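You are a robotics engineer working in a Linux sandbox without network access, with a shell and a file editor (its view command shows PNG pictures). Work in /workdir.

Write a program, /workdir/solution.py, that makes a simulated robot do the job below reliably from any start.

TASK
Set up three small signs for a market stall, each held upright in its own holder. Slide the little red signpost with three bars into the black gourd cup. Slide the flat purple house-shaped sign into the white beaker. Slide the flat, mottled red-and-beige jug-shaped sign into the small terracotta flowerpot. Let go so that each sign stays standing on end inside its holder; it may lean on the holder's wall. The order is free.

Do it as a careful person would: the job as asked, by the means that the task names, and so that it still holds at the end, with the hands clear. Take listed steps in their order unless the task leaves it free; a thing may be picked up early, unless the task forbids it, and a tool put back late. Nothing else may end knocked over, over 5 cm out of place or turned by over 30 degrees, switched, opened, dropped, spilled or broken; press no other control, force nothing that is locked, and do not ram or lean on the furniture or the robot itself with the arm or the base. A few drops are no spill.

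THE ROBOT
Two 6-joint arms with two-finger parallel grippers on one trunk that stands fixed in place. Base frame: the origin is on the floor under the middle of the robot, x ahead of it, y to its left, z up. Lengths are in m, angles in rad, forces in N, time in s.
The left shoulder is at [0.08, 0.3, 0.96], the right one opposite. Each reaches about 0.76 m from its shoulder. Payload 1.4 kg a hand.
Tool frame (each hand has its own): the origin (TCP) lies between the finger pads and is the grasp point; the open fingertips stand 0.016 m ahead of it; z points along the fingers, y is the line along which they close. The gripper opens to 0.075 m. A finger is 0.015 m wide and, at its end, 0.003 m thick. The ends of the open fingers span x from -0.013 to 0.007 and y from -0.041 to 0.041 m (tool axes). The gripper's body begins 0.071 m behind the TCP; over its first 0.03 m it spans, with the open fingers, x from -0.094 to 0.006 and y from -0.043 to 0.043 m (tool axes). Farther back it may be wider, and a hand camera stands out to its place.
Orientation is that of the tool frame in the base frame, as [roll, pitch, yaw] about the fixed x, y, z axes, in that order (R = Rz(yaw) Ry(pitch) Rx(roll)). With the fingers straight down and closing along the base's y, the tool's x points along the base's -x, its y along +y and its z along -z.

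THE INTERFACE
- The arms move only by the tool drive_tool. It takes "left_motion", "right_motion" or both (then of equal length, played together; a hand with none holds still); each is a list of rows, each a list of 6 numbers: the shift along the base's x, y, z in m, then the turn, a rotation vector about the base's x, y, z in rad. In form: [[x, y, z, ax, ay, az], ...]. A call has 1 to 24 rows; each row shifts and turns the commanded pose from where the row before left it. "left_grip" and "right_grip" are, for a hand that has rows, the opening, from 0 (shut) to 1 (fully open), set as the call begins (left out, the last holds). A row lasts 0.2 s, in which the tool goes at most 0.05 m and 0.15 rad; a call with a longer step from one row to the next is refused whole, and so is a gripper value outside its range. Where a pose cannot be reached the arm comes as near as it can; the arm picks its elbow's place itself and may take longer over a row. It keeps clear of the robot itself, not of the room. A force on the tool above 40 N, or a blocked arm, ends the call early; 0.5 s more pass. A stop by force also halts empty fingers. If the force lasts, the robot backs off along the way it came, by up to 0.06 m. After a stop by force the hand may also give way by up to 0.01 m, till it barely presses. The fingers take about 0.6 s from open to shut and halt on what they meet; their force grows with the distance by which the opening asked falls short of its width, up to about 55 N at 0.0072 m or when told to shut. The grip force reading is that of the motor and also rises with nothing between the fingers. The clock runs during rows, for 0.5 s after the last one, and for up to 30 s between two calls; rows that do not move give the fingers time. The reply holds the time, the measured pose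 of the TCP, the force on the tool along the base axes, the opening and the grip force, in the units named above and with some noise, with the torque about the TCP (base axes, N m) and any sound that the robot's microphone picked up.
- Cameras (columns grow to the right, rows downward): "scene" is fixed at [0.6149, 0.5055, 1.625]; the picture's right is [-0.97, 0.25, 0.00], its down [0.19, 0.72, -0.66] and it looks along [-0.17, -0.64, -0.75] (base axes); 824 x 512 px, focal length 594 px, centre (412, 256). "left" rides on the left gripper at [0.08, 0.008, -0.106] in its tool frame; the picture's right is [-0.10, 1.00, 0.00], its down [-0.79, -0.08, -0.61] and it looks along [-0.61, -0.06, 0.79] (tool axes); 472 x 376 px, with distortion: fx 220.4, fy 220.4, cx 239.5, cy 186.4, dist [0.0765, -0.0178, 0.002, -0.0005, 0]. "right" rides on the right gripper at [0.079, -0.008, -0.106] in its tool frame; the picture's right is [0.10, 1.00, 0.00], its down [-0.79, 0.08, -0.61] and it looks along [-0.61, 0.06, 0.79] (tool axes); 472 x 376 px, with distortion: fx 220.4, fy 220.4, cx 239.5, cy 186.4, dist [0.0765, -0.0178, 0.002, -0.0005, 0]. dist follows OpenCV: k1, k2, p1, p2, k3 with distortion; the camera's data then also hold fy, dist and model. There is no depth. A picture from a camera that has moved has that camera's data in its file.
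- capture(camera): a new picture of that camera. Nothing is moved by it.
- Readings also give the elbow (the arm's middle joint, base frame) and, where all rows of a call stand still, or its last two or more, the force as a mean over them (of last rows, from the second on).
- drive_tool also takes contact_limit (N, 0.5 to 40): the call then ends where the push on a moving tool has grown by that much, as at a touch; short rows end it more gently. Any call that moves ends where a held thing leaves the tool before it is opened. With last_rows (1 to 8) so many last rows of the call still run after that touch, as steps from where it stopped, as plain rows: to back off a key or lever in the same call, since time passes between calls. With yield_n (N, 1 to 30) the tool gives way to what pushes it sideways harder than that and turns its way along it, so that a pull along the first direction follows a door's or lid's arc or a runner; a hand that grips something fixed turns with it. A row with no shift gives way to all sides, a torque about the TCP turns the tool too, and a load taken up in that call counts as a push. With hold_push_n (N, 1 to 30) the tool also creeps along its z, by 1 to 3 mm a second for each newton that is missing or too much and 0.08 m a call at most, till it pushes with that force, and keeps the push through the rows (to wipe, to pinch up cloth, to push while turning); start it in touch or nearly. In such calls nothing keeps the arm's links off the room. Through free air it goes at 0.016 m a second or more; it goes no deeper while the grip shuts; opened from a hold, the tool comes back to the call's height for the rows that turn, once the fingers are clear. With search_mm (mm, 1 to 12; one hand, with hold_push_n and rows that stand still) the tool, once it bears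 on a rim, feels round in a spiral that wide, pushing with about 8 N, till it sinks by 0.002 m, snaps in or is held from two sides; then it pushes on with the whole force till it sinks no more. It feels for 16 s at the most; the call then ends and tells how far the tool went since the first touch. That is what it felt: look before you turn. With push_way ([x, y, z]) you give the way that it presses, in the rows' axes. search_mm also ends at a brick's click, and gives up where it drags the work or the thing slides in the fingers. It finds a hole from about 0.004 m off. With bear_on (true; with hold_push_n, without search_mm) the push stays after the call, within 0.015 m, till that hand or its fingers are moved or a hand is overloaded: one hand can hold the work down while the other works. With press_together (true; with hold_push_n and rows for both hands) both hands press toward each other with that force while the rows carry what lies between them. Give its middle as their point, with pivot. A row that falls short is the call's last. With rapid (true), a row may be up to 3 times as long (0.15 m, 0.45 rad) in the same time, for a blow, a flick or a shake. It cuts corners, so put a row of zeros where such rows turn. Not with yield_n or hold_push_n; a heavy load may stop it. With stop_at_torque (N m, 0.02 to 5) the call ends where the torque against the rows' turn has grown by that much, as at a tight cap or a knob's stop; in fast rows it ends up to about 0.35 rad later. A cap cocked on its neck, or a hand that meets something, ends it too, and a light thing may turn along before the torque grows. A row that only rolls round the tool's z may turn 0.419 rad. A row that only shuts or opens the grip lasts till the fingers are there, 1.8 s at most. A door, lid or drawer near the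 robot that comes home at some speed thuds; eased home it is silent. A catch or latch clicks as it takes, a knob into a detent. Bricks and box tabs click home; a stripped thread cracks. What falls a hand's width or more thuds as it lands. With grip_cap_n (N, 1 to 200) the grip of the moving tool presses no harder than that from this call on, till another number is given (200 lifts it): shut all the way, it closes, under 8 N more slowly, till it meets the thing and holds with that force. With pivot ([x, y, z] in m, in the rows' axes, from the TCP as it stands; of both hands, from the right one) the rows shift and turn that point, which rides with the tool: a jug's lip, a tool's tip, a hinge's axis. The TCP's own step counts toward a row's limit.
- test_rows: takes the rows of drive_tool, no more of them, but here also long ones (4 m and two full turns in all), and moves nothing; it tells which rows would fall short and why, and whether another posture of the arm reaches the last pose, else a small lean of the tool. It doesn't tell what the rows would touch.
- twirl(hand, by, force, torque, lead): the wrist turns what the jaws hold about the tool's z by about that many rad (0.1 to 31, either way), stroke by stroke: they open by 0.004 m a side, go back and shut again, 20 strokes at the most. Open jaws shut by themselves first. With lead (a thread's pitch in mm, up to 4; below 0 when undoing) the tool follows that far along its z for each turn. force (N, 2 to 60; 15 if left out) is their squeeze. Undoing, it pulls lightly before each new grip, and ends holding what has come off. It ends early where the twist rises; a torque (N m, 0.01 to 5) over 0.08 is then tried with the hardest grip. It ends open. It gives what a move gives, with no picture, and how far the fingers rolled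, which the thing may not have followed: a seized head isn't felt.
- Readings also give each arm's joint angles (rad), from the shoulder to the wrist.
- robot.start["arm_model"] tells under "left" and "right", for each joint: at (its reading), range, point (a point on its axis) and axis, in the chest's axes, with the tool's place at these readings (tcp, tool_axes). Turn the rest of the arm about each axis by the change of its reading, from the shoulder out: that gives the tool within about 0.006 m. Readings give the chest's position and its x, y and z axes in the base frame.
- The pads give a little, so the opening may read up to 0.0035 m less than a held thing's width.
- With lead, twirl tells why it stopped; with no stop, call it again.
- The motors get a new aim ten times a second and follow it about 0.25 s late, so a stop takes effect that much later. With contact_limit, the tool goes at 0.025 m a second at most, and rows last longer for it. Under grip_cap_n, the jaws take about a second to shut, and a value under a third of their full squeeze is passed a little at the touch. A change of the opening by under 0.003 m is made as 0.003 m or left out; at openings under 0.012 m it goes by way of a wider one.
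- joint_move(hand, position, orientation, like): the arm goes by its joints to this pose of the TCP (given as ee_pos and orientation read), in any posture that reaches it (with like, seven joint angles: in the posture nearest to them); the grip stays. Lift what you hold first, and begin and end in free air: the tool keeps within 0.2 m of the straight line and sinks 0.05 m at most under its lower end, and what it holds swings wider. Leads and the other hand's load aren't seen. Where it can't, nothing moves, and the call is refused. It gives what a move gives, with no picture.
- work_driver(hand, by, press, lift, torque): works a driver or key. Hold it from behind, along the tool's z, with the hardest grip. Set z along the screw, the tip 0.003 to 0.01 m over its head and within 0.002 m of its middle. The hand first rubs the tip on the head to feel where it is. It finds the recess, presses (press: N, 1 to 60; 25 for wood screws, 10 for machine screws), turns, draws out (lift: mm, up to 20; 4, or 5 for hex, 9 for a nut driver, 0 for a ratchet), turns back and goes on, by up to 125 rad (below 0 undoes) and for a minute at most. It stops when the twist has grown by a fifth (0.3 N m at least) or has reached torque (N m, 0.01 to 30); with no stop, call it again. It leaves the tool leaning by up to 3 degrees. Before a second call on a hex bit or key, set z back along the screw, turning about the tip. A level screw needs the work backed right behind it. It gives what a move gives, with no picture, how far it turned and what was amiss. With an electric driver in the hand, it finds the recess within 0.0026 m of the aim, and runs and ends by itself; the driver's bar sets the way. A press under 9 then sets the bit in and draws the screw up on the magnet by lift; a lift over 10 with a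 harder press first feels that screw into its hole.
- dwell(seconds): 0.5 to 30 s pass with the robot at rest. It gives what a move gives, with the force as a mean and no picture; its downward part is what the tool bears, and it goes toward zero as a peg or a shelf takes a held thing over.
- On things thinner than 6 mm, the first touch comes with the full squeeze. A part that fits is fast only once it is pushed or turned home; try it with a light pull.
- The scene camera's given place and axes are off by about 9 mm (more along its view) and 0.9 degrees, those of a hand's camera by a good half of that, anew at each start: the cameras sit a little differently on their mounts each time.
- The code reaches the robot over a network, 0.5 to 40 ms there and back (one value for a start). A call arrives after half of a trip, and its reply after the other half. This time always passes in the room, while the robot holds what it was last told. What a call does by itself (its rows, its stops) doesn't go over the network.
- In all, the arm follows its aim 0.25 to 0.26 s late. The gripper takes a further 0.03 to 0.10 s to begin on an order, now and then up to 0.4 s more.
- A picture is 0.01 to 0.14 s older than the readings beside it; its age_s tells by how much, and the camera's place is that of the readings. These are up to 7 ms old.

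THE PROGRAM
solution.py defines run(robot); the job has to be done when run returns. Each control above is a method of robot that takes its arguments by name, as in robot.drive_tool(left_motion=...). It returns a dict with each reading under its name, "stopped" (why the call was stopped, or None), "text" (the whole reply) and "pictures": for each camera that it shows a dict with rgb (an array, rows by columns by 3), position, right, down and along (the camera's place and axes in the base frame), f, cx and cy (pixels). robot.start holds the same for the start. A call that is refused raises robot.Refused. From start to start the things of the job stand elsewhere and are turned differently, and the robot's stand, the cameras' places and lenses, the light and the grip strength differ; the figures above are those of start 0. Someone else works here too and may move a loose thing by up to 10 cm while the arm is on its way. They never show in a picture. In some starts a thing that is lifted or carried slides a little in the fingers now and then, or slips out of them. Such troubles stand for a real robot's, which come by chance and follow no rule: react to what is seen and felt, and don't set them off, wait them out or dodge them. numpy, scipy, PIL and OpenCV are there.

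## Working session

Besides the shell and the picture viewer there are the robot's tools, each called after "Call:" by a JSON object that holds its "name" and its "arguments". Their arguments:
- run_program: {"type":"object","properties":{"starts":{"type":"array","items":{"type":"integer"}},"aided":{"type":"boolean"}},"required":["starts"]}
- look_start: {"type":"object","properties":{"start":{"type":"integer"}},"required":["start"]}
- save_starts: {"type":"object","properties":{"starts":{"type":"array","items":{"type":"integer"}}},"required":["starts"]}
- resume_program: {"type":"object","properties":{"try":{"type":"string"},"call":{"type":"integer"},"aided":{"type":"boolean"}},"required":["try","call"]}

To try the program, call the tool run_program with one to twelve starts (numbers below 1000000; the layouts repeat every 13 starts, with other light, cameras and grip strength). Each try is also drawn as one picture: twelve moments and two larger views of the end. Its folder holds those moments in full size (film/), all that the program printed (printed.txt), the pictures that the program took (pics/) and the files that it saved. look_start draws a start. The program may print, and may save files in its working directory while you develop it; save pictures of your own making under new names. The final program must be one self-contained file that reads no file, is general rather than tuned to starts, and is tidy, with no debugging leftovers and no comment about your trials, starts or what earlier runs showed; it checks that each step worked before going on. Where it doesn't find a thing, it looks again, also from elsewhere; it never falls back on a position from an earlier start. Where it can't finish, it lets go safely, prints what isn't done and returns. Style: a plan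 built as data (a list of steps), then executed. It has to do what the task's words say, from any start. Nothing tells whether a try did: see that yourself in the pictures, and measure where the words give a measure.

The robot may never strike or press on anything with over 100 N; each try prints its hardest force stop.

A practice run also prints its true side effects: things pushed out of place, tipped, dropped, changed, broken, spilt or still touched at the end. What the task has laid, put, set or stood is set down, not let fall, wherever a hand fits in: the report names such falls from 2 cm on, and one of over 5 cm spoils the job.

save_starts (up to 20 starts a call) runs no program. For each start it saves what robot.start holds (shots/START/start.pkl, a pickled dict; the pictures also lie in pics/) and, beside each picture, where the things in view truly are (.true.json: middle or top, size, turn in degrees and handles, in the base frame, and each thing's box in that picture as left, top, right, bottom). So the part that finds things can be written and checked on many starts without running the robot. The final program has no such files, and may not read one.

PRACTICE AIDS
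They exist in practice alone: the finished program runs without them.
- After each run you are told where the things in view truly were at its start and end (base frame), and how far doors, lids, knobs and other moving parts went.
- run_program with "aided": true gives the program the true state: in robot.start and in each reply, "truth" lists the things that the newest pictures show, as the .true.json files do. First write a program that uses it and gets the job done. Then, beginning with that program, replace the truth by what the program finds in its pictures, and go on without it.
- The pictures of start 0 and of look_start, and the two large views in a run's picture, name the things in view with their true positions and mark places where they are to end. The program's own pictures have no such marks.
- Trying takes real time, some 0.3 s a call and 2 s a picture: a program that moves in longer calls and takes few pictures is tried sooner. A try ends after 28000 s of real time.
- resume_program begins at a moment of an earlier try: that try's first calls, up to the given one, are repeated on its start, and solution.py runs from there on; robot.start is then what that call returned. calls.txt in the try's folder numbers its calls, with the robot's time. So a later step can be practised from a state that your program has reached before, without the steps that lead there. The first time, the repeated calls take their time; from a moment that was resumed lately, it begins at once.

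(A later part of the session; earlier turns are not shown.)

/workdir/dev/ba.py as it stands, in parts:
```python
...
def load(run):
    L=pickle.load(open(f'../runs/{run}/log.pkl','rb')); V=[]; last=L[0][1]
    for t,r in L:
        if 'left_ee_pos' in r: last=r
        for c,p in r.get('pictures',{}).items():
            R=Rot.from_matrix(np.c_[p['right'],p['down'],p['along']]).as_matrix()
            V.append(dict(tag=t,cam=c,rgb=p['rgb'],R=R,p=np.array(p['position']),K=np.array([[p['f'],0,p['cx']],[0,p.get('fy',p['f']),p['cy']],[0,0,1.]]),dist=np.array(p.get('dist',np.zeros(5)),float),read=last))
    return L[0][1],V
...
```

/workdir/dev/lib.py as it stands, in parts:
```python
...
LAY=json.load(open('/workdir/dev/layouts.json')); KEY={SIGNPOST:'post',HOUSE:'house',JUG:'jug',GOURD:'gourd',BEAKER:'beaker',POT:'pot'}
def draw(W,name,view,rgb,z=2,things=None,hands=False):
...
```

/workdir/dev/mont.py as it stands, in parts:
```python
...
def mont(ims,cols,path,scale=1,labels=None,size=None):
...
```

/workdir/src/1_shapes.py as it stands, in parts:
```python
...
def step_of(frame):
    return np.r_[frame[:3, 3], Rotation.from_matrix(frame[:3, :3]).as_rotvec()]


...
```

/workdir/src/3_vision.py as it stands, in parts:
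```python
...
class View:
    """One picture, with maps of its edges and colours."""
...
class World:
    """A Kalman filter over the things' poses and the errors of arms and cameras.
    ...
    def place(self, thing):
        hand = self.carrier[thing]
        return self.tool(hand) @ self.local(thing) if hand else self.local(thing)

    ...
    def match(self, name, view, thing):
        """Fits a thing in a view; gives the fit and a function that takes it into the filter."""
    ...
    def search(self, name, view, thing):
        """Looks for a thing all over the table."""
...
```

```bash
cd /workdir; cat src/3_vision.py; cat dev/lib.py dev/t1.py dev/mont.py
```

```text
# ---------------------------------------------------------------- pictures

Fit = namedtuple("Fit", "frame information edges paint")


class View:
    """One picture, with maps of its edges and colours."""
    WAYS = 8

    def __init__(self, picture):
        self.focal = picture["f"]
        self.scale = np.array([picture["f"], picture.get("fy", picture["f"])])
        self.centre = np.array([picture["cx"], picture["cy"]]) - 0.5
        self.distortion = picture.get("dist", np.zeros(5))
        rgb = picture["rgb"].astype(np.float32)
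        self.size = np.array(rgb.shape[1::-1])
        tone = cv2.GaussianBlur(16 * np.sqrt(rgb + 8), (0, 0), 0.6)
        mix = np.float32([(0.33, 0.33, 0.33), (1.0, -1.0, 0), (0.58, 0.58, -1.16)])
        self.tone = cv2.transform(tone, mix)
        logs = np.log(cv2.GaussianBlur(rgb, (0, 0), 0.8) + 6)
        self.hues = cv2.transform(logs, np.float32([(1, -1, 0), (0, -1, 1), (1 / 3,) * 3]))
        soft = cv2.GaussianBlur(self.tone, (0, 0), 0.8)
        gx, gy = cv2.Sobel(soft, -1, 1, 0) / 8, cv2.Sobel(soft, -1, 0, 1) / 8
        xx, xy, yy = (gx * gx).sum(2), (gx * gy).sum(2), (gy * gy).sum(2)
        slopes = [np.sqrt(np.abs(c * c * xx + 2 * c * s * xy + s * s * yy)) for c, s, _ in
                  heading(np.arange(self.WAYS) * np.pi / self.WAYS).astype(np.float32)]
        self.edges = np.array([
            cv2.blur((across - slopes[k - self.WAYS // 2]).clip(0) / (across + 4), (2, 2))
            for k, across in enumerate(slopes)])
        self.paints = {}

    def project(self, points):
        """Pixels of points in the camera's frame; those out of its cone land far outside."""
        depth = points[..., 2]
        x, y = np.moveaxis(points[..., :2] / np.maximum(depth, 0.01)[..., None], -1, 0)
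        k1, k2, p1, p2, k3 = self.distortion
        square = np.minimum(x * x + y * y, 2.5)
        bulge = 1 + square * (k1 + square * (k2 + square * k3))
        flat = np.stack([x * bulge + 2 * p1 * x * y + p2 * (square + 2 * x * x),
                         y * bulge + 2 * p2 * x * y + p1 * (square + 2 * y * y)], -1)
        return np.where((depth > 0.01)[..., None], flat * self.scale + self.centre, -1e4)

    def shows(self, pixels, border=4):
        return ((pixels > border) & (pixels < self.size - border)).all(-1)

    def cells(self, pixels):
        cells = (pixels + 0.5).astype(np.int32).clip(0, self.size - 1)
        return cells[..., 1], cells[..., 0]

    def likeness(self, paint):
        """For each pixel, from 0 to 1: has it this colour rather than the table's?"""
        if id(paint) not in self.paints:
            own, wood = (np.exp(-0.5 * (((self.hues - c.mean) / c.spread) ** 2).sum(2))
                         for c in (paint, WOOD))
            self.paints[id(paint)] = own / (own + wood + 0.03)
        return self.paints[id(paint)]

    def linearise(self, frame, points):
        """Pixels of a thing's points, and their change with a nudge of the thing."""
        pixels = self.project(apply(frame, points))
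        slopes = [(self.project(apply(frame @ nudge(step), points)) - pixels) / 1e-5
                  for step in np.eye(6) * 1e-5]
        return pixels, np.stack(slopes, -1)

    def nearest_edges(self, pixels, normals, blur):
        """Offset along each normal to the edge there, and a weight for its contrast."""
        steps = np.arange(-2 * blur - 2, 2 * blur + 2.1, 0.5)
        lines = pixels[:, None] + steps[:, None] * normals[:, None]
        sideways = (normals[:, ::-1] * (1, -1))[:, None]
        tones = sum(cv2.remap(self.tone, (lines + k * sideways).astype(np.float32), None,
                              cv2.INTER_CUBIC, borderMode=cv2.BORDER_REPLICATE) for k in (-1, 0, 1))
        slope = np.linalg.norm(tones[:, 2:] - tones[:, :-2], axis=2) / 3
        before, here, after = slope[:, :-2], slope[:, 1:-1], slope[:, 2:]
        merit = ((here >= before) & (here > after)) * np.minimum(here, 25) * np.exp(
            -0.5 * (steps[2:-2] / blur) ** 2)
        best = np.arange(len(pixels)), merit.argmax(1)
        a, b, c = before[best], here[best], after[best]
        offsets = steps[2:-2][best[1]] + (0.25 * (a - c) / np.minimum(a - 2 * b + c, -1e-6)).clip(-1, 1)
        return offsets, (merit[best] > 0) * ((b - 2) / 6).clip(0, 1)


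def visible_outline(view, thing, frame, blockers):
    """The part of a thing's outline that the view shows, and its share of the whole."""
    back = inverse(frame)
    whole = thing.outline(back[:3, 3], view.focal)
    points = np.vstack([whole.points, whole.skin])
    local = apply(frame, points)
    seen = view.shows(view.project(local))
    if isinstance(thing, Sign):
        for solid in thing.solids:
            seen &= ~solid.hides(points, back[:3, 3], -0.3 * MM)
    own = view.shows(view.project(local), -1e3) if not seen.any() else seen.copy()
    for solid, place, mouth in blockers:
        inside, eye = apply(inverse(place), local), inverse(place)[:3, 3]
        hidden = solid.hides(inside, eye, 1.5 * MM)
        if mouth is not None:
            at_rim = inside + (eye - inside) * ((mouth[1] - inside[:, 2]) / (eye - inside)[:, 2])[:, None]
            within = np.hypot(inside[:, 0], inside[:, 1]) < mouth[0]
            hidden &= ~(within & (np.hypot(at_rim[:, 0], at_rim[:, 1]) < mouth[0] - 3 * MM))
            hidden &= inside[:, 2] < mouth[1]
        seen &= ~hidden
    count = len(whole.points)
    rim, skin = seen[:count], seen[count:]
    share = rim.sum() / max(own[:count].sum(), 0.5 * count)
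    return Outline(whole.points[rim], whole.tangents[rim], whole.weights[rim], whole.skin[skin]), share


def image_normals(view, frame, shape, pixels):
    along = view.project(apply(frame, shape.points + 1e-4 * shape.tangents)) - pixels
    return unit(along)[:, ::-1] * (1, -1)


def coarse_match(view, thing, frame, doubt, shape):
    """Scans the poses that the doubt allows for the best match of edges and colour."""
    rim = Outline(*(part[::max(1, len(part) // 70)] for part in shape))
    count = len(rim.points)
    pixels, slopes = view.linearise(frame, np.vstack([rim.points, rim.skin]))
    normals = image_normals(view, frame, rim, pixels[:count])
    ways = np.round(np.arctan2(normals[:, 1], normals[:, 0]) / np.pi * view.WAYS).astype(int) % view.WAYS
    root = np.linalg.cholesky(doubt)
    moves = slopes @ root
    slide = moves.mean(0)
    _, sizes, modes = np.linalg.svd((moves - slide).reshape(-1, 6), full_matrices=False)
    rungs = (sizes[:3] / np.sqrt(len(pixels)) * 1.2).round().clip(0, (7, 3, 1)).astype(int)
    spread = slide @ slide.T + 0.5 * np.eye(2)
    span = np.minimum(3.5 * np.sqrt(np.diag(spread)), 60)
    stride = max(1.0, np.sqrt(span.prod() / 350))
    slides = box(*(np.arange(-(s // stride), s // stride + 1) * stride for s in span), [0])[:, :2]
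    rarity = (slides @ inverse(spread) * slides).sum(1)
    slides, rarity = slides[rarity < 14], rarity[rarity < 14]
    best_score, best_move = -np.inf, None
    for amounts in box(*(np.linspace(-2.4, 2.4, 2 * r + 1) if r else [0] for r in rungs)):
        bent = (moves - slide) @ (amounts @ modes[:3])
        rows, columns = view.cells(pixels + bent + slides[:, None])
        scores = view.edges[ways, rows[:, :count], columns[:, :count]] @ rim.weights / rim.weights.sum()
        if len(rim.skin):
            scores += 0.4 * view.likeness(thing.paint)[rows[:, count:], columns[:, count:]].mean(1)
        scores -= 0.005 * (rarity + amounts @ amounts)
        if scores.max() > best_score:
            best_score, best_move = scores.max(), bent + slides[scores.argmax()]
    moves = moves.reshape(-1, 6)
    return root @ np.linalg.solve(moves.T @ moves + 2 * np.eye(6), moves.T @ best_move.ravel())


def fit_outline(view, thing, expected, doubt, blockers):
    """Fits a thing's pose in the camera's frame. Gives None if too little of it is in sight."""
    shape, share = visible_outline(view, thing, expected, blockers)
    if share < 0.3 or len(shape.points) < 20:
        return None
    step, prior = coarse_match(view, thing, expected, doubt, shape), inverse(doubt)
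    for index, blur in enumerate((2.5, 2.0, 2.0, 1.5, 1.5, 1.0, 1.0, 1.0)):
        frame = expected @ nudge(step)
        if index in (0, 3):
            shape, _ = visible_outline(view, thing, frame, blockers)
            if len(shape.points) < 15:
                return None
        pixels, slopes = view.linearise(frame, shape.points)
        normals = image_normals(view, frame, shape, pixels)
        slopes = np.einsum("na,nak->nk", normals, slopes)
        offsets, contrast = view.nearest_edges(pixels, normals, blur)
        slack = thing.model_error * view.focal / np.linalg.norm(frame[:3, 3])
        noise = np.hypot(0.4, slack)
        weights = shape.weights * contrast / (1 + (offsets / np.hypot(0.6 * blur, slack)) ** 2)
        weights *= min(0.3, 25 / shape.weights.sum()) / noise ** 2
        information = slopes.T @ (weights[:, None] * slopes)
        step += np.linalg.solve(information + prior, slopes.T @ (weights * offsets) - prior @ step)
    frame = expected @ nudge(step)
    close = np.abs(offsets) < 0.6 + noise
    paint = 1.0
    if len(shape.skin):
        paint = view.likeness(thing.paint)[view.cells(view.project(apply(frame, shape.skin)))].mean()
    return Fit(frame, information, np.average(close * contrast, weights=shape.weights), paint)


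def table_candidates(view, camera, thing, count=5):
    """The likeliest poses of a thing on the table, judged by its colour alone."""
    likeness, to_camera = view.likeness(thing.paint), inverse(camera)

    def share(points):
        pixels = view.project(apply(to_camera, points))
        return (likeness[view.cells(pixels)] * view.shows(pixels, 0)).mean(-1)

    lying = isinstance(thing, Sign)
    spots = box(np.arange(0.24, 0.8, 0.004), np.arange(-0.56, 0.56, 0.004), [TABLE + lying * THICKNESS / 2])
    core = box((-0.01, 0, 0.01), (-0.01, 0, 0.01), [0 if lying else thing.height / 2])
    promise = share(spots[:, None] + core)
    spots = spots[np.argsort(-promise)[:min((promise > 0.3).sum(), 1500 if lying else 8000)]]
    if not len(spots):
        return []
    if lying:
        yaws = np.arange(36) * 10 * DEG
        scores = np.array([share(spots[:, None] + thing.inner[::2] @ turn(Z * yaw).T) - 0.8 * share(
            spots[:, None] + thing.surround[::2] @ turn(Z * yaw).T) for yaw in yaws]).T
    else:
        yaws = np.zeros(1)
        across = unit(np.cross(spots - camera[:3, 3], Z))[:, None]

        def band(fractions):
            fraction, z, _ = box(fractions, np.arange(10, 75, 10) * MM, [0]).T
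            return spots[:, None] + across * (fraction * thing.girth(z))[:, None] + Z * z[:, None]

        scores = (share(band((-0.8, -0.4, 0, 0.4, 0.8))) - 0.6 * share(band((-1.25, 1.25))))[:, None]
    found = []
    while len(found) < count and scores.max() > 0.15:
        spot, yaw = np.unravel_index(scores.argmax(), scores.shape)
        found.append(pose(turn(Z * yaws[yaw]), spots[spot]))
        near = np.linalg.norm(spots - spots[spot], axis=1) < 0.02
        scores[np.ix_(near, np.cos(yaws - yaws[yaw]) > 0.8)] = 0
    return found


# ---------------------------------------------------------------- what is known

def camera_pose(picture):
    axes = np.c_[picture["right"], picture["down"], picture["along"]]
    return pose(Rotation.from_matrix(axes).as_matrix(), picture["position"])


def read_pose(reply, hand):
    return pose(Rotation.from_euler("xyz", reply[hand + "_orientation"]).as_matrix(),
                reply[hand + "_ee_pos"])


def spread(shifts, turns):
    """A covariance of nudges from standard deviations in mm and degrees."""
    return np.diag(np.r_[np.ones(3) * shifts * MM, np.ones(3) * turns * DEG] ** 2)


class World:
    """A Kalman filter over the things' poses and the errors of arms and cameras.

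    A joint's true angle differs from its reading by an offset, by a give under load,
    by terms that go with the angle and by a rest that changes as the joint moves.
    """
    JOINT_DOUBT = np.outer((1.5, 1.0, 0.8, 0.8, 0.25), np.ones(6)).ravel() * DEG

    def __init__(self, start):
        self.arms = {hand: Arm(start, hand) for hand in HANDS}
        self.mounts = {name: camera_pose(picture) for name, picture in start["pictures"].items()}
        blocks = {"scene": spread((4, 4, 8), 0.6)}
        for hand in HANDS:
            self.mounts[hand] = inverse(read_pose(start, hand)) @ self.mounts[hand]
            blocks[hand] = spread(3, 0.4)
            blocks[hand, "joints"] = np.diag(self.JOINT_DOUBT ** 2)
        blocks.update({thing: np.zeros((6, 6)) for thing in THINGS})
        ends = np.cumsum([len(block) for block in blocks.values()])
        self.slots = {key: slice(end - len(blocks[key]), end) for key, end in zip(blocks, ends)}
        self.state, self.doubt = np.zeros(ends[-1]), np.zeros((ends[-1], ends[-1]))
        for key, block in blocks.items():
            self.loosen(key, block)
        self.anchors, self.carrier = {}, {}
        self.joints, self.openings = {}, {}
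        self.read(start)

    def read(self, reply):
        for hand, arm in self.arms.items():
            joints = arm.solve(read_pose(reply, hand))[0][0]
            moved = np.abs(joints - self.joints.get(hand, joints))
            kept = np.exp(-(moved + 0.15 * moved.max()) / 0.5)
            rest = np.arange(len(self.state))[self.slots[hand, "joints"]][-6:]
            self.state[rest] *= kept
            self.doubt[rest] *= kept[:, None]
            self.doubt[:, rest] *= kept
            self.doubt[rest, rest] += (1 - kept ** 2) * self.JOINT_DOUBT[-6:] ** 2
            self.joints[hand], self.openings[hand] = joints, reply[hand + "_gripper_width"]

    def loosen(self, key, doubt):
        self.doubt[self.slots[key], self.slots[key]] += doubt

    def put(self, thing, frame, doubt, carrier=None):
        """Starts a thing's estimate afresh, in the room or in a hand's frame."""
        slot = self.slots[thing]
        self.state[slot], self.doubt[slot], self.doubt[:, slot] = 0, 0, 0
        self.loosen(thing, doubt)
        self.anchors[thing], self.carrier[thing] = frame, carrier

    def forget(self, thing):
        self.anchors.pop(thing, None)
        self.carrier.pop(thing, None)

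    def joint_errors(self, hand, joints):
        arm = self.arms[hand]
        away = joints - arm.at
        terms = np.array([np.ones(6), arm.loads(joints) - arm.loads(arm.at), np.sin(away),
                          1 - np.cos(away), np.ones(6)])
        return (terms * self.state[self.slots[hand, "joints"]].reshape(-1, 6)).sum(0)

    def true_joints(self, hand):
        return self.joints[hand] + self.joint_errors(hand, self.joints[hand])

    def tool(self, hand):
        return self.arms[hand].tool(self.true_joints(hand))

    def camera(self, name):
        mount = self.mounts[name] @ nudge(self.state[self.slots[name]])
        return self.tool(name) @ mount if name in HANDS else mount

    def local(self, thing):
        return self.anchors[thing] @ nudge(self.state[self.slots[thing]])

    def place(self, thing):
        hand = self.carrier[thing]
        return self.tool(hand) @ self.local(thing) if hand else self.local(thing)

    def held_by(self, hand):
        return next((thing for thing, carrier in self.carrier.items() if carrier == hand), None)

    def arm_body(self, hand):
        return self.arms[hand].body(self.true_joints(hand), self.openings[hand])

    def blockers(self, name, thing):
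        """What may hide a thing from a camera, posed in that camera's frame."""
        back = inverse(self.camera(name))
        parts = [(solid, back @ frame, None) for hand in HANDS for solid, frame in self.arm_body(hand)
                 if hand != name or solid not in PALM[2:]]
        for other in self.anchors:
            if other is not thing:
                mouth = (other.mouth, other.height) if isinstance(other, Holder) else None
                parts += [(solid, back @ self.place(other), mouth) for solid in other.solids]
        return parts

    def sensitivity(self, relation, keys):
        """A relative pose, and how it is nudged by each entry of the state."""
        frame, slopes = relation(), np.zeros((6, len(self.state)))
        back = inverse(frame)
        for key in keys:
            for index in range(self.slots[key].start, self.slots[key].stop):
                self.state[index] += 1e-5
                slopes[:, index] = step_of(back @ relation()) / 1e-5
                self.state[index] -= 1e-5
        return frame, slopes

    def match(self, name, view, thing):
        """Fits a thing in a view; gives the fit and a function that takes it into the filter."""
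        own = isinstance(thing, Fingers)
        keys = {name}
        if not own:
            moving = {name, self.carrier[thing]} if name != self.carrier[thing] else set()
            keys |= {thing} | {(hand, "joints") for hand in HANDS if hand in moving}

        def relation():
            return inverse(self.camera(name)) @ (self.tool(name) if own else self.place(thing))

        expected, slopes = self.sensitivity(relation, keys)
        doubt = slopes @ self.doubt @ slopes.T + spread(0.15, 0.15)
        fit = fit_outline(view, thing, expected, doubt, [] if own else self.blockers(name, thing))

        def accept():
            gain = self.doubt @ slopes.T @ inverse(doubt)
            self.state += gain @ step_of(inverse(expected) @ fit.frame)
            self.state += gain @ step_of(inverse(relation()) @ fit.frame)
            self.doubt -= gain @ (doubt - inverse(inverse(doubt) + fit.information)) @ gain.T

        return fit, accept

    def track(self, name, view, thing):
        """True if the thing shows where it is expected, False if not, None if it is hidden."""
        fit, accept = self.match(name, view, thing)
        if fit is None:
            return None
        if fit.edges < 0.45 or fit.paint < 0.35:
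            return False
        accept()
        return True

    def search(self, name, view, thing):
        """Looks for a thing all over the table."""
        lying = isinstance(thing, Sign)
        doubt = spread((6, 6, 0.2), (0.2, 0.2, 8)) if lying else spread((8, 8, 0.5), 0.3)
        best_merit, best = 0.0, None
        for frame in table_candidates(view, self.camera(name), thing):
            if any(np.linalg.norm((self.place(other) - frame)[:2, 3]) < 0.04
                   for other in self.anchors if other is not thing):
                continue
            self.put(thing, frame, doubt)
            fit, _ = self.match(name, view, thing)
            if fit and fit.edges > 0.55 and fit.paint > 0.5 and fit.edges * fit.paint > best_merit:
                best_merit, best = fit.edges * fit.paint, frame
        self.forget(thing)
        if best is not None:
            self.put(thing, best, doubt)
            self.track(name, view, thing)
        return best is not None

import glob,pickle,json,time,sys
for f in sorted(glob.glob('/workdir/src/[0-9]_*.py')): exec(compile(open(f).read(),f,'exec'))
np.set_printoptions(suppress=True,linewidth=200,precision=3)
from mont import mont
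LAY=json.load(open('/workdir/dev/layouts.json')); KEY={SIGNPOST:'post',HOUSE:'house',JUG:'jug',GOURD:'gourd',BEAKER:'beaker',POT:'pot'}
def draw(W,name,view,rgb,z=2,things=None,hands=False):
    im=cv2.resize(np.ascontiguousarray(rgb[...,::-1]),None,fx=z,fy=z,interpolation=cv2.INTER_CUBIC); back=inverse(W.camera(name))
    L=[(t,back@W.place(t),W.blockers(name,t)) for t in (things or W.anchors) if t in W.anchors]
    if name in HANDS: L.append((Fingers(W.openings[name]),back@W.tool(name),[]))
    for t,f,b in L:
        sh,_=visible_outline(view,t,f,b)
        for p in view.project(apply(f,sh.points)): cv2.circle(im,tuple((((p+.5)*z-.5)*16).astype(int).tolist()),10,(0,255,0),-1,cv2.LINE_AA,4)
    if hands:
        for h in HANDS:
            for p in view.project(apply(back,cloud(W.arm_body(h)))): cv2.circle(im,tuple(((p+.5)*z).clip(-9,9999).astype(int).tolist()),1,(255,255,0),-1)
    return im
from lib import *
st=pickle.load(open('../shots/0/start.pkl','rb'))
for h in HANDS:
    a=Arm(st,h); rng=np.random.default_rng(0); Q=rng.uniform([-.8,0,.6,-1,.5,-1.9],[.8,1.3,2.2,1.4,2.6,1.9],(200,6)); q,s=a.solve(np.array([a.tool(q) for q in Q])); print(h,np.percentile(np.abs(q-Q).max(1),[50,95]),a.signs,len(cloud(a.body(a.at,.075))))
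for s in map(int,sys.argv[1:]):
    st=pickle.load(open(f'../shots/{s}/start.pkl','rb')); t0=time.time(); W=World(st); v=View(st['pictures']['scene']); out=f'{s:3d}'
    for t in THINGS:
        if W.search('scene',v,t):
            fit,_=W.match('scene',v,t); T=W.place(t); e=np.linalg.norm(T[:2,3]-LAY[str(s%13)][KEY[t]][:2])
            out+=f' | {KEY[t]} {e*1e3:3.0f} {np.degrees(step_of(T)[5]):3.0f} e{fit.edges:.2f} p{fit.paint:.2f}'
        else: out+=f' | {KEY[t]} MISSING'
    print(out,f'{time.time()-t0:.1f}s')
    if s==0: cv2.imwrite('../v/m.png',draw(W,'scene',v,st['pictures']['scene']['rgb'],hands=True))
import cv2,numpy as np
def mont(ims,cols,path,scale=1,labels=None,size=None):
    ims=[cv2.imread(i) if isinstance(i,str) else i for i in ims]
    h,w=size or ims[0].shape[:2]; h=int(h*scale); w=int(w*scale)
    ims=[cv2.resize(i,(w,h),interpolation=cv2.INTER_CUBIC if w>i.shape[1] else cv2.INTER_AREA) for i in ims]
    if labels:
        for i,l in zip(ims,labels): cv2.putText(i,str(l),(4,16),0,0.5,(0,255,255),1,cv2.LINE_AA)
    while len(ims)%cols: ims.append(np.zeros_like(ims[0]))
    cv2.imwrite(path,np.vstack([np.hstack(ims[i:i+cols]) for i in range(0,len(ims),cols)]))
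```

View /workdir/v/m.png

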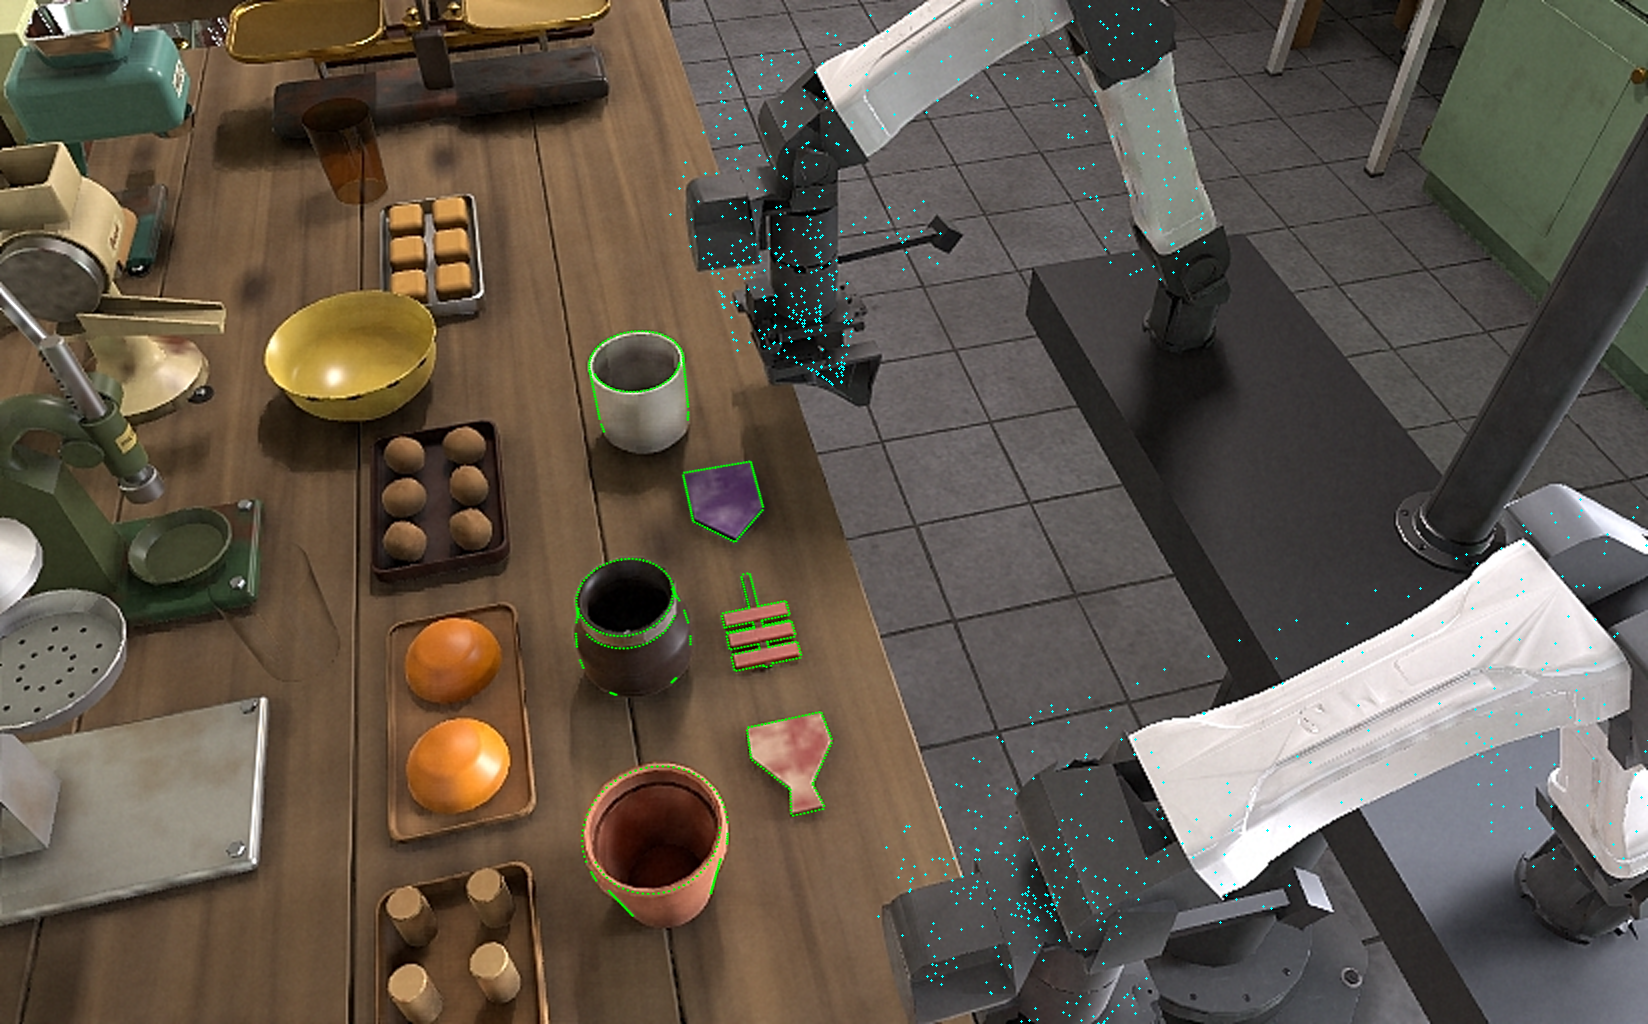

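```bash
cd /workdir; cat solution.py | head -150; cat dev/layouts.json | head -c 1500; ls runs/003_start2 runs/003_start2/pics | head -50; cat shots/0/pics/000_scene.true.json | head -c 2500
```

```text
import numpy as np, pickle
from scipy.spatial.transform import Rotation as Rot
def rot(a,t):
    a=np.asarray(a,float); K=np.array([[0,-a[2],a[1]],[a[2],0,-a[0]],[-a[1],a[0],0]])
    return np.eye(3)+np.sin(t)*K+(1-np.cos(t))*K@K
IDX=[0,1,3,4,5,6]
class Arm:
    def __init__(s,start,hand):
        m=start['arm_model'][hand]; c=np.array(start['chest position'])
        s.at=np.array(m['at'])[IDX]; s.rng=np.array(m['range'])[IDX]
        s.pt=np.array(m['point'])[IDX]+c; s.ax=np.array(m['axis'])[IDX]; s.ax/=np.linalg.norm(s.ax,axis=1)[:,None]
        s.tcp=np.array(m['tcp'])+c; s.R=Rot.from_matrix(np.array(m['tool_axes']).T).as_matrix()
    def fk(s,q,full=False):
        R=np.eye(3);t=np.zeros(3);P=[];A=[]
        for p,a,d in zip(s.pt,s.ax,q-s.at):
            P.append(R@p+t);A.append(R@a)
            r=rot(a,d); t=t+R@(p-r@p); R=R@r
        if full: return R@s.tcp+t,R@s.R,np.array(P),np.array(A)
        return R@s.tcp+t,R@s.R
    def ik(s,p,R,q0=None,margin=0.05,it=60):
        q=(s.at if q0 is None else q0).copy(); lo=s.rng[:,0]+margin; hi=s.rng[:,1]-margin; hi[2]=2.75
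        for i in range(it):
            pp,RR,P,A=s.fk(q,True)
            e=np.r_[p-pp,0.2*Rot.from_matrix(R@RR.T).as_rotvec()]
            if np.linalg.norm(e)<2e-4: return q,0
            J=np.vstack([np.cross(A,pp-P).T,0.2*A.T])
            dq=J.T@np.linalg.solve(J@J.T+2e-4*np.eye(6),e)
            q=np.clip(q+dq*min(1,0.5/np.abs(dq).max()),lo,hi)
        return q,np.linalg.norm(e)
import pickle as _pk
LOG=[]
def frame(z,x):
    z=np.array(z,float);z/=np.linalg.norm(z);x=np.array(x,float);x-=z*(x@z);x/=np.linalg.norm(x); return np.c_[x,np.cross(z,x),z]
def radial(az,ph):
    az,t=np.radians(az),np.radians(ph)
    return rot([0,0,1],az)@frame([np.cos(t),0,-np.sin(t)],[-np.sin(t),0,-np.cos(t)])
class X:
    def __init__(s,robot):
        s.r=robot; s.last=robot.start; s.arms={h:Arm(robot.start,h) for h in ['left','right']}
        s.cmd={h:s.pose(h) for h in s.arms}; LOG.append(('start',robot.start))
    def pose(s,h): return np.array(s.last[h+'_ee_pos']),Rot.from_euler('xyz',s.last[h+'_orientation']).as_matrix()
    def q(s,h): return np.array(s.last[h+'_joint angles'])[IDX]
    def move(s,h,p,R,grip=None,tag='',**kw):
        p0,R0=s.cmd[h]; p=np.array(p,float); rv=Rot.from_matrix(R@R0.T).as_rotvec()
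        n=int(max(1,np.ceil(np.linalg.norm(p-p0)/0.03),np.ceil(np.linalg.norm(rv)/0.12)))
        rows=[list(np.r_[(p-p0)/n,rv/n])]*n+[[0]*6]*2
        while rows:
            a={h+'_motion':rows[:24]}; rows=rows[24:]
            if grip is not None: a[h+'_grip']=grip
            s.last=s.r.drive_tool(**a,**kw)
        s.cmd[h]=(p,R); pm,Rm=s.pose(h)
        print(tag,h,'t',s.last['clock'],'err mm',((pm-p)*1e3).round(1),'deg',np.degrees(Rot.from_matrix(Rm@R.T).as_rotvec()).round(1),'F',s.last[h+'_wrist_force'],s.last['stopped'],list(s.last.get('pictures',{})),'w',s.last[h+'_gripper_width'])
        LOG.append((tag,s.last))
    def cap(s,c,tag=''):
        r=s.r.capture(camera=c); LOG.append((tag,r)); return r
    def save(s): _pk.dump(LOG,open('log.pkl','wb'))
    def goq(s,h,q1,grip=None,tag='',settle=2,quiet=False):
        a=s.arms[h]; q0=s.q(h)
        ps=[a.fk(q0+(q1-q0)*t) for t in np.linspace(0,1,21)]
        d=max(max(np.linalg.norm(b[0]-c[0])/0.035,Rot.from_matrix(b[1]@c[1].T).magnitude()/0.13) for b,c in zip(ps,ps[1:]))*20
        n=max(1,int(np.ceil(d))); ps=[a.fk(q0+(q1-q0)*t) for t in np.linspace(0,1,n+1)]
        rows=[list(np.r_[c[0]-b[0],Rot.from_matrix(c[1]@b[1].T).as_rotvec()]) for b,c in zip(ps,ps[1:])]+[[0]*6]*settle
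        while rows:
            k={h+'_motion':rows[:24]}; rows=rows[24:]
            if grip is not None: k[h+'_grip']=grip
            s.last=s.r.drive_tool(**k)
        s.cmd[h]=s.pose(h)
        pf,Rf=a.fk(s.q(h))
        if not quiet: print(tag,h,'dq deg',np.degrees(s.q(h)-q1).round(1),'fk-read',((pf-s.cmd[h][0])*1e3).round(1),s.last['stopped'])
        LOG.append((tag,s.last))
CAM={'left':(np.array([0.08,0.008,-0.106]),np.array([[-0.10,1,0],[-0.79,-0.08,-0.61],[-0.61,-0.06,0.79]])),'right':(np.array([0.079,-0.008,-0.106]),np.array([[0.10,1,0],[-0.79,0.08,-0.61],[-0.61,0.06,0.79]]))}
def run(robot):
    x=X(robot); h='left'; a=x.arms[h]; D=[]
    x.move(h,[0.36,0.3,1.03],radial(0,80),tag='up')
    for name,(p,R) in dict(place=(np.array([0.58,0.1,1.04]),radial(-20,35)),pick=(np.array([0.44,0.15,0.98]),frame([0,-0.2,-1],[0,1,0]))).items():
        qc=a.ik(p,R)[0]; x.goq(h,qc,quiet=True)
        for k in range(5):
            x.last=robot.dwell(seconds=0.5 if k<4 else 8); c=robot.capture(camera=h)['pictures'][h] if k in(0,1,4) else None
            D.append((name,'rest',qc.copy(),dict(x.last),c and c['position']))
        for st in [1.5,1.5,-.3,-.3,-.3,-.3,-.3,-.3,-.3,-.3,-.3,-.3,-.3,-.1,-.1,-.1,3,.2,.2,-3,-.2,-.2,1,1,1]:
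            q1=qc+np.radians(st)*np.array([1,1,1,-1,1,1]); b,c=a.fk(qc),a.fk(q1); qc=q1
            x.last=robot.drive_tool(left_motion=[list(np.r_[c[0]-b[0],Rot.from_matrix(c[1]@b[1].T).as_rotvec()]/2)]*2+[[0]*6])
            D.append((name,st,qc.copy(),dict(x.last),None))
    _pk.dump(D,open('d.pkl','wb'))
{"0": {"post": [0.54, -0.05, 0.863], "house": [0.54, -0.177, 0.863], "jug": [0.54, 0.082, 0.863], "gourd": [0.635, -0.032, 0.904], "beaker": [0.592, -0.29, 0.9], "pot": [0.643, 0.146, 0.9]}, "1": {"post": [0.44, -0.05, 0.863], "house": [0.44, -0.177, 0.863], "jug": [0.44, 0.082, 0.863], "gourd": [0.533, -0.087, 0.904], "beaker": [0.466, -0.29, 0.9], "pot": [0.532, 0.247, 0.9]}, "2": {"post": [0.44, -0.1, 0.863], "house": [0.44, -0.227, 0.863], "jug": [0.44, 0.032, 0.863], "gourd": [0.562, -0.062, 0.904], "beaker": [0.546, -0.226, 0.9], "pot": [0.559, 0.097, 0.9]}, "3": {"post": [0.49, 0.0, 0.863], "house": [0.49, -0.127, 0.863], "jug": [0.49, 0.132, 0.863], "gourd": [0.615, 0.135, 0.904], "beaker": [0.59, -0.105, 0.9], "pot": [0.516, 0.255, 0.9]}, "4": {"post": [0.44, 0.05, 0.863], "house": [0.44, -0.077, 0.863], "jug": [0.44, 0.182, 0.863], "gourd": [0.546, 0.022, 0.864], "beaker": [0.498, -0.208, 0.9], "pot": [0.547, 0.294, 0.9]}, "5": {"post": [0.44, -0.05, 0.863], "house": [0.44, -0.177, 0.863], "jug": [0.44, 0.082, 0.863], "gourd": [0.558, -0.006, 0.904], "beaker": [0.539, -0.21, 0.9], "pot": [0.508, 0.2, 0.9]}, "6": {"post": [0.49, 0.0, 0.863], "house": [0.49, -0.127, 0.863], "jug": [0.49, 0.132, 0.863], "gourd": [0.589, 0.056, 0.904], "beaker": [0.605, -0.119, 0.9], "pot": [0.605, 0.274, 0.9]}, "7": {"post": [0.44, -0.05, 0.863], "house": [0.44, -0.177, 0.863], "jug": [0.44, 0.082, 0.863], "gourd": [0.543, -0.128, 0.904], "beaker": [0.555, -0.334, 0.9], "pot":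 [0.55, 0runs/003_start2:
calls.txt
film
film.png
log.pkl
pics
printed.txt
solution.py

runs/003_start2/pics:
000_left.json
000_left.png
000_right.json
000_right.png
000_scene.json
000_scene.png
004_left.json
004_left.png
006_left.json
006_left.png
008_left.json
008_left.png
009_scene.json
009_scene.png
011_left.json
011_left.png
013_left.json
013_left.png
016_left.json
016_left.png
018_left.json
018_left.png
020_left.json
020_left.png
021_scene.json
021_scene.png
023_left.json
023_left.png
025_left.json
025_left.png
027_left.json
027_left.png
030_left.json
030_left.png
032_left.json
032_left.png
033_scene.json
033_scene.png
035_left.json
035_left.png
{"time_s": 0.0, "things": [{"name": "signpost magnet", "centre": [0.54, -0.05, 0.863], "size": [0.052, 0.09, 0.007], "yaw": 0.0, "tilt": 0, "foot_top_z": [0.86, 0.867], "box": [361, 288, 400, 336]}, {"name": "mate gourd", "top": [0.635, -0.032, 0.864], "size": [0.04, 0.04], "yaw": 12.0}, {"name": "house magnet", "centre": [0.54, -0.177, 0.863], "size": [0.06, 0.085, 0.007], "yaw": 0.0, "tilt": 0, "foot_top_z": [0.86, 0.867], "box": [342, 231, 382, 271]}, {"name": "jug magnet", "centre": [0.54, 0.082, 0.863], "size": [0.06, 0.075, 0.007], "yaw": 0.0, "tilt": 0, "foot_top_z": [0.86, 0.867], "box": [373, 356, 416, 409]}, {"name": "small pot", "top": [0.643, 0.146, 0.865], "size": [0.04, 0.04], "yaw": -99.0}, {"name": "wine-stained beaker", "centre": [0.592, -0.29, 0.9], "size": [0.082, 0.078, 0.08], "yaw": -12.0, "tilt": 0, "foot_top_z": [0.86, 0.94], "box": [294, 166, 345, 227]}, {"name": "seedling pot", "centre": [0.643, 0.146, 0.9], "size": [0.09, 0.09, 0.081], "yaw": -99.0, "tilt": 0, "foot_top_z": [0.86, 0.941], "box": [290, 382, 364, 464]}, {"name": "walnut", "centre": [0.753, -0.29, 0.879], "size": [0.036, 0.031, 0.029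], "yaw": 174.0, "tilt": 0, "foot_top_z": [0.864, 0.893], "box": [222, 213, 243, 232]}, {"name": "mate gourd", "centre": [0.635, -0.032, 0.904], "size": [0.086, 0.081, 0.089], "yaw": 12.0, "tilt": 0, "foot_top_z": [0.86, 0.949], "box": [287, 279, 347, 349]}, {"name": "walnut", "centre": [0.751, -0.24, 0.879], "size": [0.037, 0.03, 0.029], "yaw": -65.0, "tilt": 0, "foot_top_z": [0.864, 0.893], "box": [225, 233, 244, 253]}, {"name": "walnut", "centre": [0.752, -0.19, 0.879], "size": [0.037, 0.031, 0.03], "yaw": 122.0, "tilt": 0, "foot_top_z": [0.864, 0.894], "box": [224, 254, 246, 275]}, {"name": "wine cork", "centre": [0.754, 0.189, 0.885], "size": [0.023, 0.023, 0.042], "yaw": 68.0, "tilt": 0, "foot_top_z": [0.864, 0.906], "box": [235, 471, 260, 502]}, {"name": "walnut dish", "centre": [0.778, -0.24, 0.869], "size": [0.16, 0.11, 0.018], "yaw": -90.0, "tilt": 0, "foot_top_z": [0.86, 0.878], "box": [185, 210, 255, 292]}, {"name": "wine cork", "centre": [0.754, 0.14, 0.885], "size": [0.023, 0.023, 0.042], "yaw": -10.0, "tilt": 0, "foot_top_z": [0.864, 0.906], "box": [233, 434, 258, 464]}, {"name": "cork tray", "centre": [0.778, 0.19, 0.87], "size": [0.15, 0.1, 0.02], "yaw": -90.0, "tilt": 0, "foot_top_z": [0.86, 0.88], "box": [188, 431, 274, 512]}, {"name": "walnut", "centre": [0.803, -0.291, 0.879], "size": [0.036, 0.031, 0.029], "yaw": -47
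```

```bash
cd /workdir/dev; cat > t1.py <<'E'
from lib import *
for s in map(int,sys.argv[1:]):
    st=pickle.load(open(f'../shots/{s}/start.pkl','rb')); t0=time.time(); W=World(st); v=View(st['pictures']['scene']); out=f'{s:3d}'
    q={}
    for t in THINGS:
        if W.search('scene',v,t):
            fit,_=W.match('scene',v,t); q[t]=fit
    for t in THINGS:
        if t in q:
            T=W.place(t); e=(T[:2,3]-LAY[str(s%13)][KEY[t]][:2])*1e3; fit=q[t]
            out+=f' | {KEY[t][:3]} {e[0]:3.0f},{e[1]:3.0f} {np.degrees(step_of(T)[5]):2.0f} '+(f'e{fit.edges:.2f} p{fit.paint:.2f}' if fit else 'None')
        else: out+=f' | {KEY[t]} MISSING'
    c=W.state[W.slots['scene']]
    print(out,(c[:3]*1e3).round(0),np.degrees(c[3:]).round(1),f'{time.time()-t0:.1f}s')
    cv2.imwrite(f'../v/s{s}.png',draw(W,'scene',v,st['pictures']['scene']['rgb'],hands=True))
E
python3 t1.py $(seq 0 19)
```

```text
  0 | gou -13, 28 -0 e0.98 p0.74 | bea -16, 34  0 e1.00 p0.82 | pot -12, 28 -0 e0.86 p0.92 | pos -14, 30 -1 e0.92 p0.80 | hou -15, 34 -1 e0.97 p0.96 | jug -13, 30 -1 e0.98 p0.90 [  2.   6. -11.] [-1.1  0.2 -0.2] 3.4s
  1 | gou -168,297  0 None | bea -21, -9  0 e0.92 p0.64 | pot -19, -6 -0 e0.85 p0.95 | pos -22, -8  1 e0.92 p0.96 | hou -23, -9  1 e0.99 p0.93 | jug -21, -6 -1 e1.00 p0.84 [ 1.  0. -6.] [ 0.6 -0.1 -0.2] 3.1s
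  2 | gou -26, 48 -0 e0.92 p0.71 | bea -30, 54 -0 e0.98 p0.64 | pot -26, 46 -0 e0.85 p0.67 | pos -28, 50 -0 e0.85 p0.95 | hou -30, 56 -0 e1.00 p0.90 | jug -27, 49 -1 e0.99 p0.88 [  4.   8. -21.] [-1.1  0.5 -0.2] 3.6s
  3 | gourd MISSING | bea -256,-113  0 e0.83 p0.93 | pot -11,  2  0 e0.92 p0.90 | pos  -9, -0  1 e0.95 p0.93 | hou -10, -0 -0 e0.99 p0.94 | jug -12,  3  0 e0.98 p0.86 [ 0.  0. -4.] [ 0.5  0.  -0.6] 3.1s
  4 | gourd MISSING | beaker MISSING | pot  -8,  7 -0 e0.93 p0.91 | pos  -4, -0  1 e0.87 p0.84 | hou  -5,  1  0 e0.83 p0.93 | jug  -7,  3  0 e0.93 p0.75 [1. 1. 6.] [ 0.1 -0.3  0.8] 3.7s
  5 | gourd MISSING | bea   4,-38 -0 e0.98 p0.65 | pot   2,-29  0 e0.95 p0.89 | pos   3,-36  1 e0.97 p0.91 | hou   2,-41  1 e0.98 p0.95 | jug   1,-32 -0 e1.00 p0.88 [-3. -2.  6.] [ 0.7 -0.5  0.5] 3.0s
  6 | gou  16,-13 -0 e0.97 p0.70 | bea -284,684  0 e0.63 p0.92 | pot  14,-10  0 e0.94 p0.94 | pos  18,-14  1 e0.82 p0.80 | hou  18,-17  1 e0.99 p0.95 | jug  15,-12  0 e1.00 p0.88 [-1.  4. -0.] [ 0.2 -0.5 -0.9] 3.2s
  7 | gourd MISSING | bea  -4,-50 -0 e0.90 p0.69 | pot  -6,-37  0 e0.93 p0.89 | pos  -5,-42  0 e0.93 p0.83 | hou  -6,-46 -0 e0.98 p0.95 | jug  -6,-38 -0 e0.91 p0.87 [-1. -4. 17.] [0.6 0.  0. ] 3.2s
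  8 | gourd MISSING | bea -257,342  0 e0.62 p0.89 | pot  -1, -9  0 e0.87 p0.94 | pos  -0,-11  1 e0.96 p0.95 | hou  -2,-12  1 e0.96 p0.94 | jug  -2, -9 -0 e0.97 p0.90 [-4.  4. -2.] [-0.2 -0.2 -0. ] 3.1s
  9 | gou   8,  0 -0 e0.93 p0.75 | bea -172,-192 -0 e0.58 p0.94 | pot   9,  2 -0 e0.89 p0.78 | post MISSING | hou   8, -3 -0 e1.00 p0.94 | jug   9,  1 -0 e1.00 p0.89 [ 1.  2. -8.] [-0.1  0.  -0.6] 3.5s
 10 | gou -13, 21 -0 e0.98 p0.82 | bea -15, 23 -0 e0.98 p0.76 | pot -11, 19  0 e0.93 p0.76 | pos -14, 21  0 e0.94 p0.95 | hou -15, 24 -0 e0.98 p0.94 | jug -13, 22 -1 e0.99 p0.83 [ 1.  5. -9.] [-1.   0.2 -0.4] 3.2s
 11 | gourd MISSING | beaker MISSING | pot  11,-10  0 e0.95 p0.83 | pos  11, -9 -0 e0.96 p0.96 | hou   7, -8 -0 e0.92 p0.94 | jug  12, -8 -0 e0.96 p0.88 [  0.   5. -15.] [-0.1 -0.5  0.4] 3.4s
 12 | gourd MISSING | bea  -1,-16  0 e0.98 p0.72 | pot  -1,-13  0 e0.92 p0.82 | pos  -2,-15  1 e0.96 p0.96 | hou  -3,-18  0 e0.92 p0.89 | jug  -2,-12 -0 e1.00 p0.91 [1. 3. 3.] [ 0.5  0.2 -0.4] 3.6s
 13 | gou   7, -4  0 e0.94 p0.74 | bea   6, -8  0 e0.83 p0.60 | pot   6,  2  0 e0.93 p0.88 | pos   6, -3 -1 e0.94 p0.78 | hou   5, -7 -1 e0.97 p0.95 | jug   6, -0 -0 e1.00 p0.87 [  1.   6. -11.] [-0.2  0.5 -0.8] 3.1s
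 14 | gou   3,  7  0 e0.94 p0.67 | bea   1,  7  0 e0.94 p0.76 | pot   4, 12  0 e0.93 p0.94 | pos   2,  8  0 e0.95 p0.83 | hou   0,  7  1 e1.00 p0.95 | jug   2, 10 -1 e1.00 p0.86 [ -1.   7. -10.] [-0.1  0.1 -0.5] 3.1s
 15 | gou  17, -7 -0 e0.96 p0.83 | bea  20, -8 -0 e0.99 p0.86 | pot  15, -7 -0 e0.93 p0.91 | pos  19,-11  1 e0.89 p0.92 | hou  20,-11  1 e0.94 p0.95 | jug  16, -9  1 e0.94 p0.90 [ 0.  8. -5.] [-0.   0.1 -0.1] 3.2s
 16 | gourd MISSING | beaker MISSING | pot   5, 14 -0 e0.95 p0.88 | pos   3, 13 -0 e0.87 p0.83 | hou   2, 13 -0 e1.00 p0.95 | jug   3, 14 -1 e0.99 p0.87 [  0.   9. -20.] [-0.1 -0.4  0.2] 3.1s
 17 | gou  -1,-26  0 e0.92 p0.81 | bea -100,-28  0 e0.76 p0.76 | pot  -8,-29 -0 e0.97 p0.91 | pos  -1,-33  1 e0.93 p0.93 | hou  -0,-30  1 e1.00 p0.94 | jug  -6,-32  1 e0.93 p0.79 [ -1.   5. -11.] [ 0.2  0.4 -0.5] 3.0s
 18 | gou   8, 38 -0 e0.96 p0.85 | bea   7, 43 -0 e0.99 p0.87 | pot   7, 36 -0 e0.90 p0.92 | pos   8, 40 -0 e0.87 p0.76 | hou   8, 44 -1 e1.00 p0.93 | jug   7, 40 -0 e0.97 p0.85 [  4.   8. -10.] [-1.3  0.6  0.1] 2.8s
 19 | gou -188,473  0 e0.60 p0.50 | beaker MISSING | pot -18, 42  0 e0.92 p0.79 | pos -17, 36  1 e0.96 p0.88 | hou -19, 34  1 e0.99 p0.95 | jug -21, 41  0 e1.00 p0.80 [ 2. -3. 16.] [1.3 0.2 0.2] 3.1s
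```

```bash
cd /workdir/dev; python3 -c "
from mont import mont
mont([f'../v/s{s}.png' for s in (1,3,4,5,6,9)],2,'../v/m.png',0.55,labels=(1,3,4,5,6,9))"
```

```text
(no output)
```

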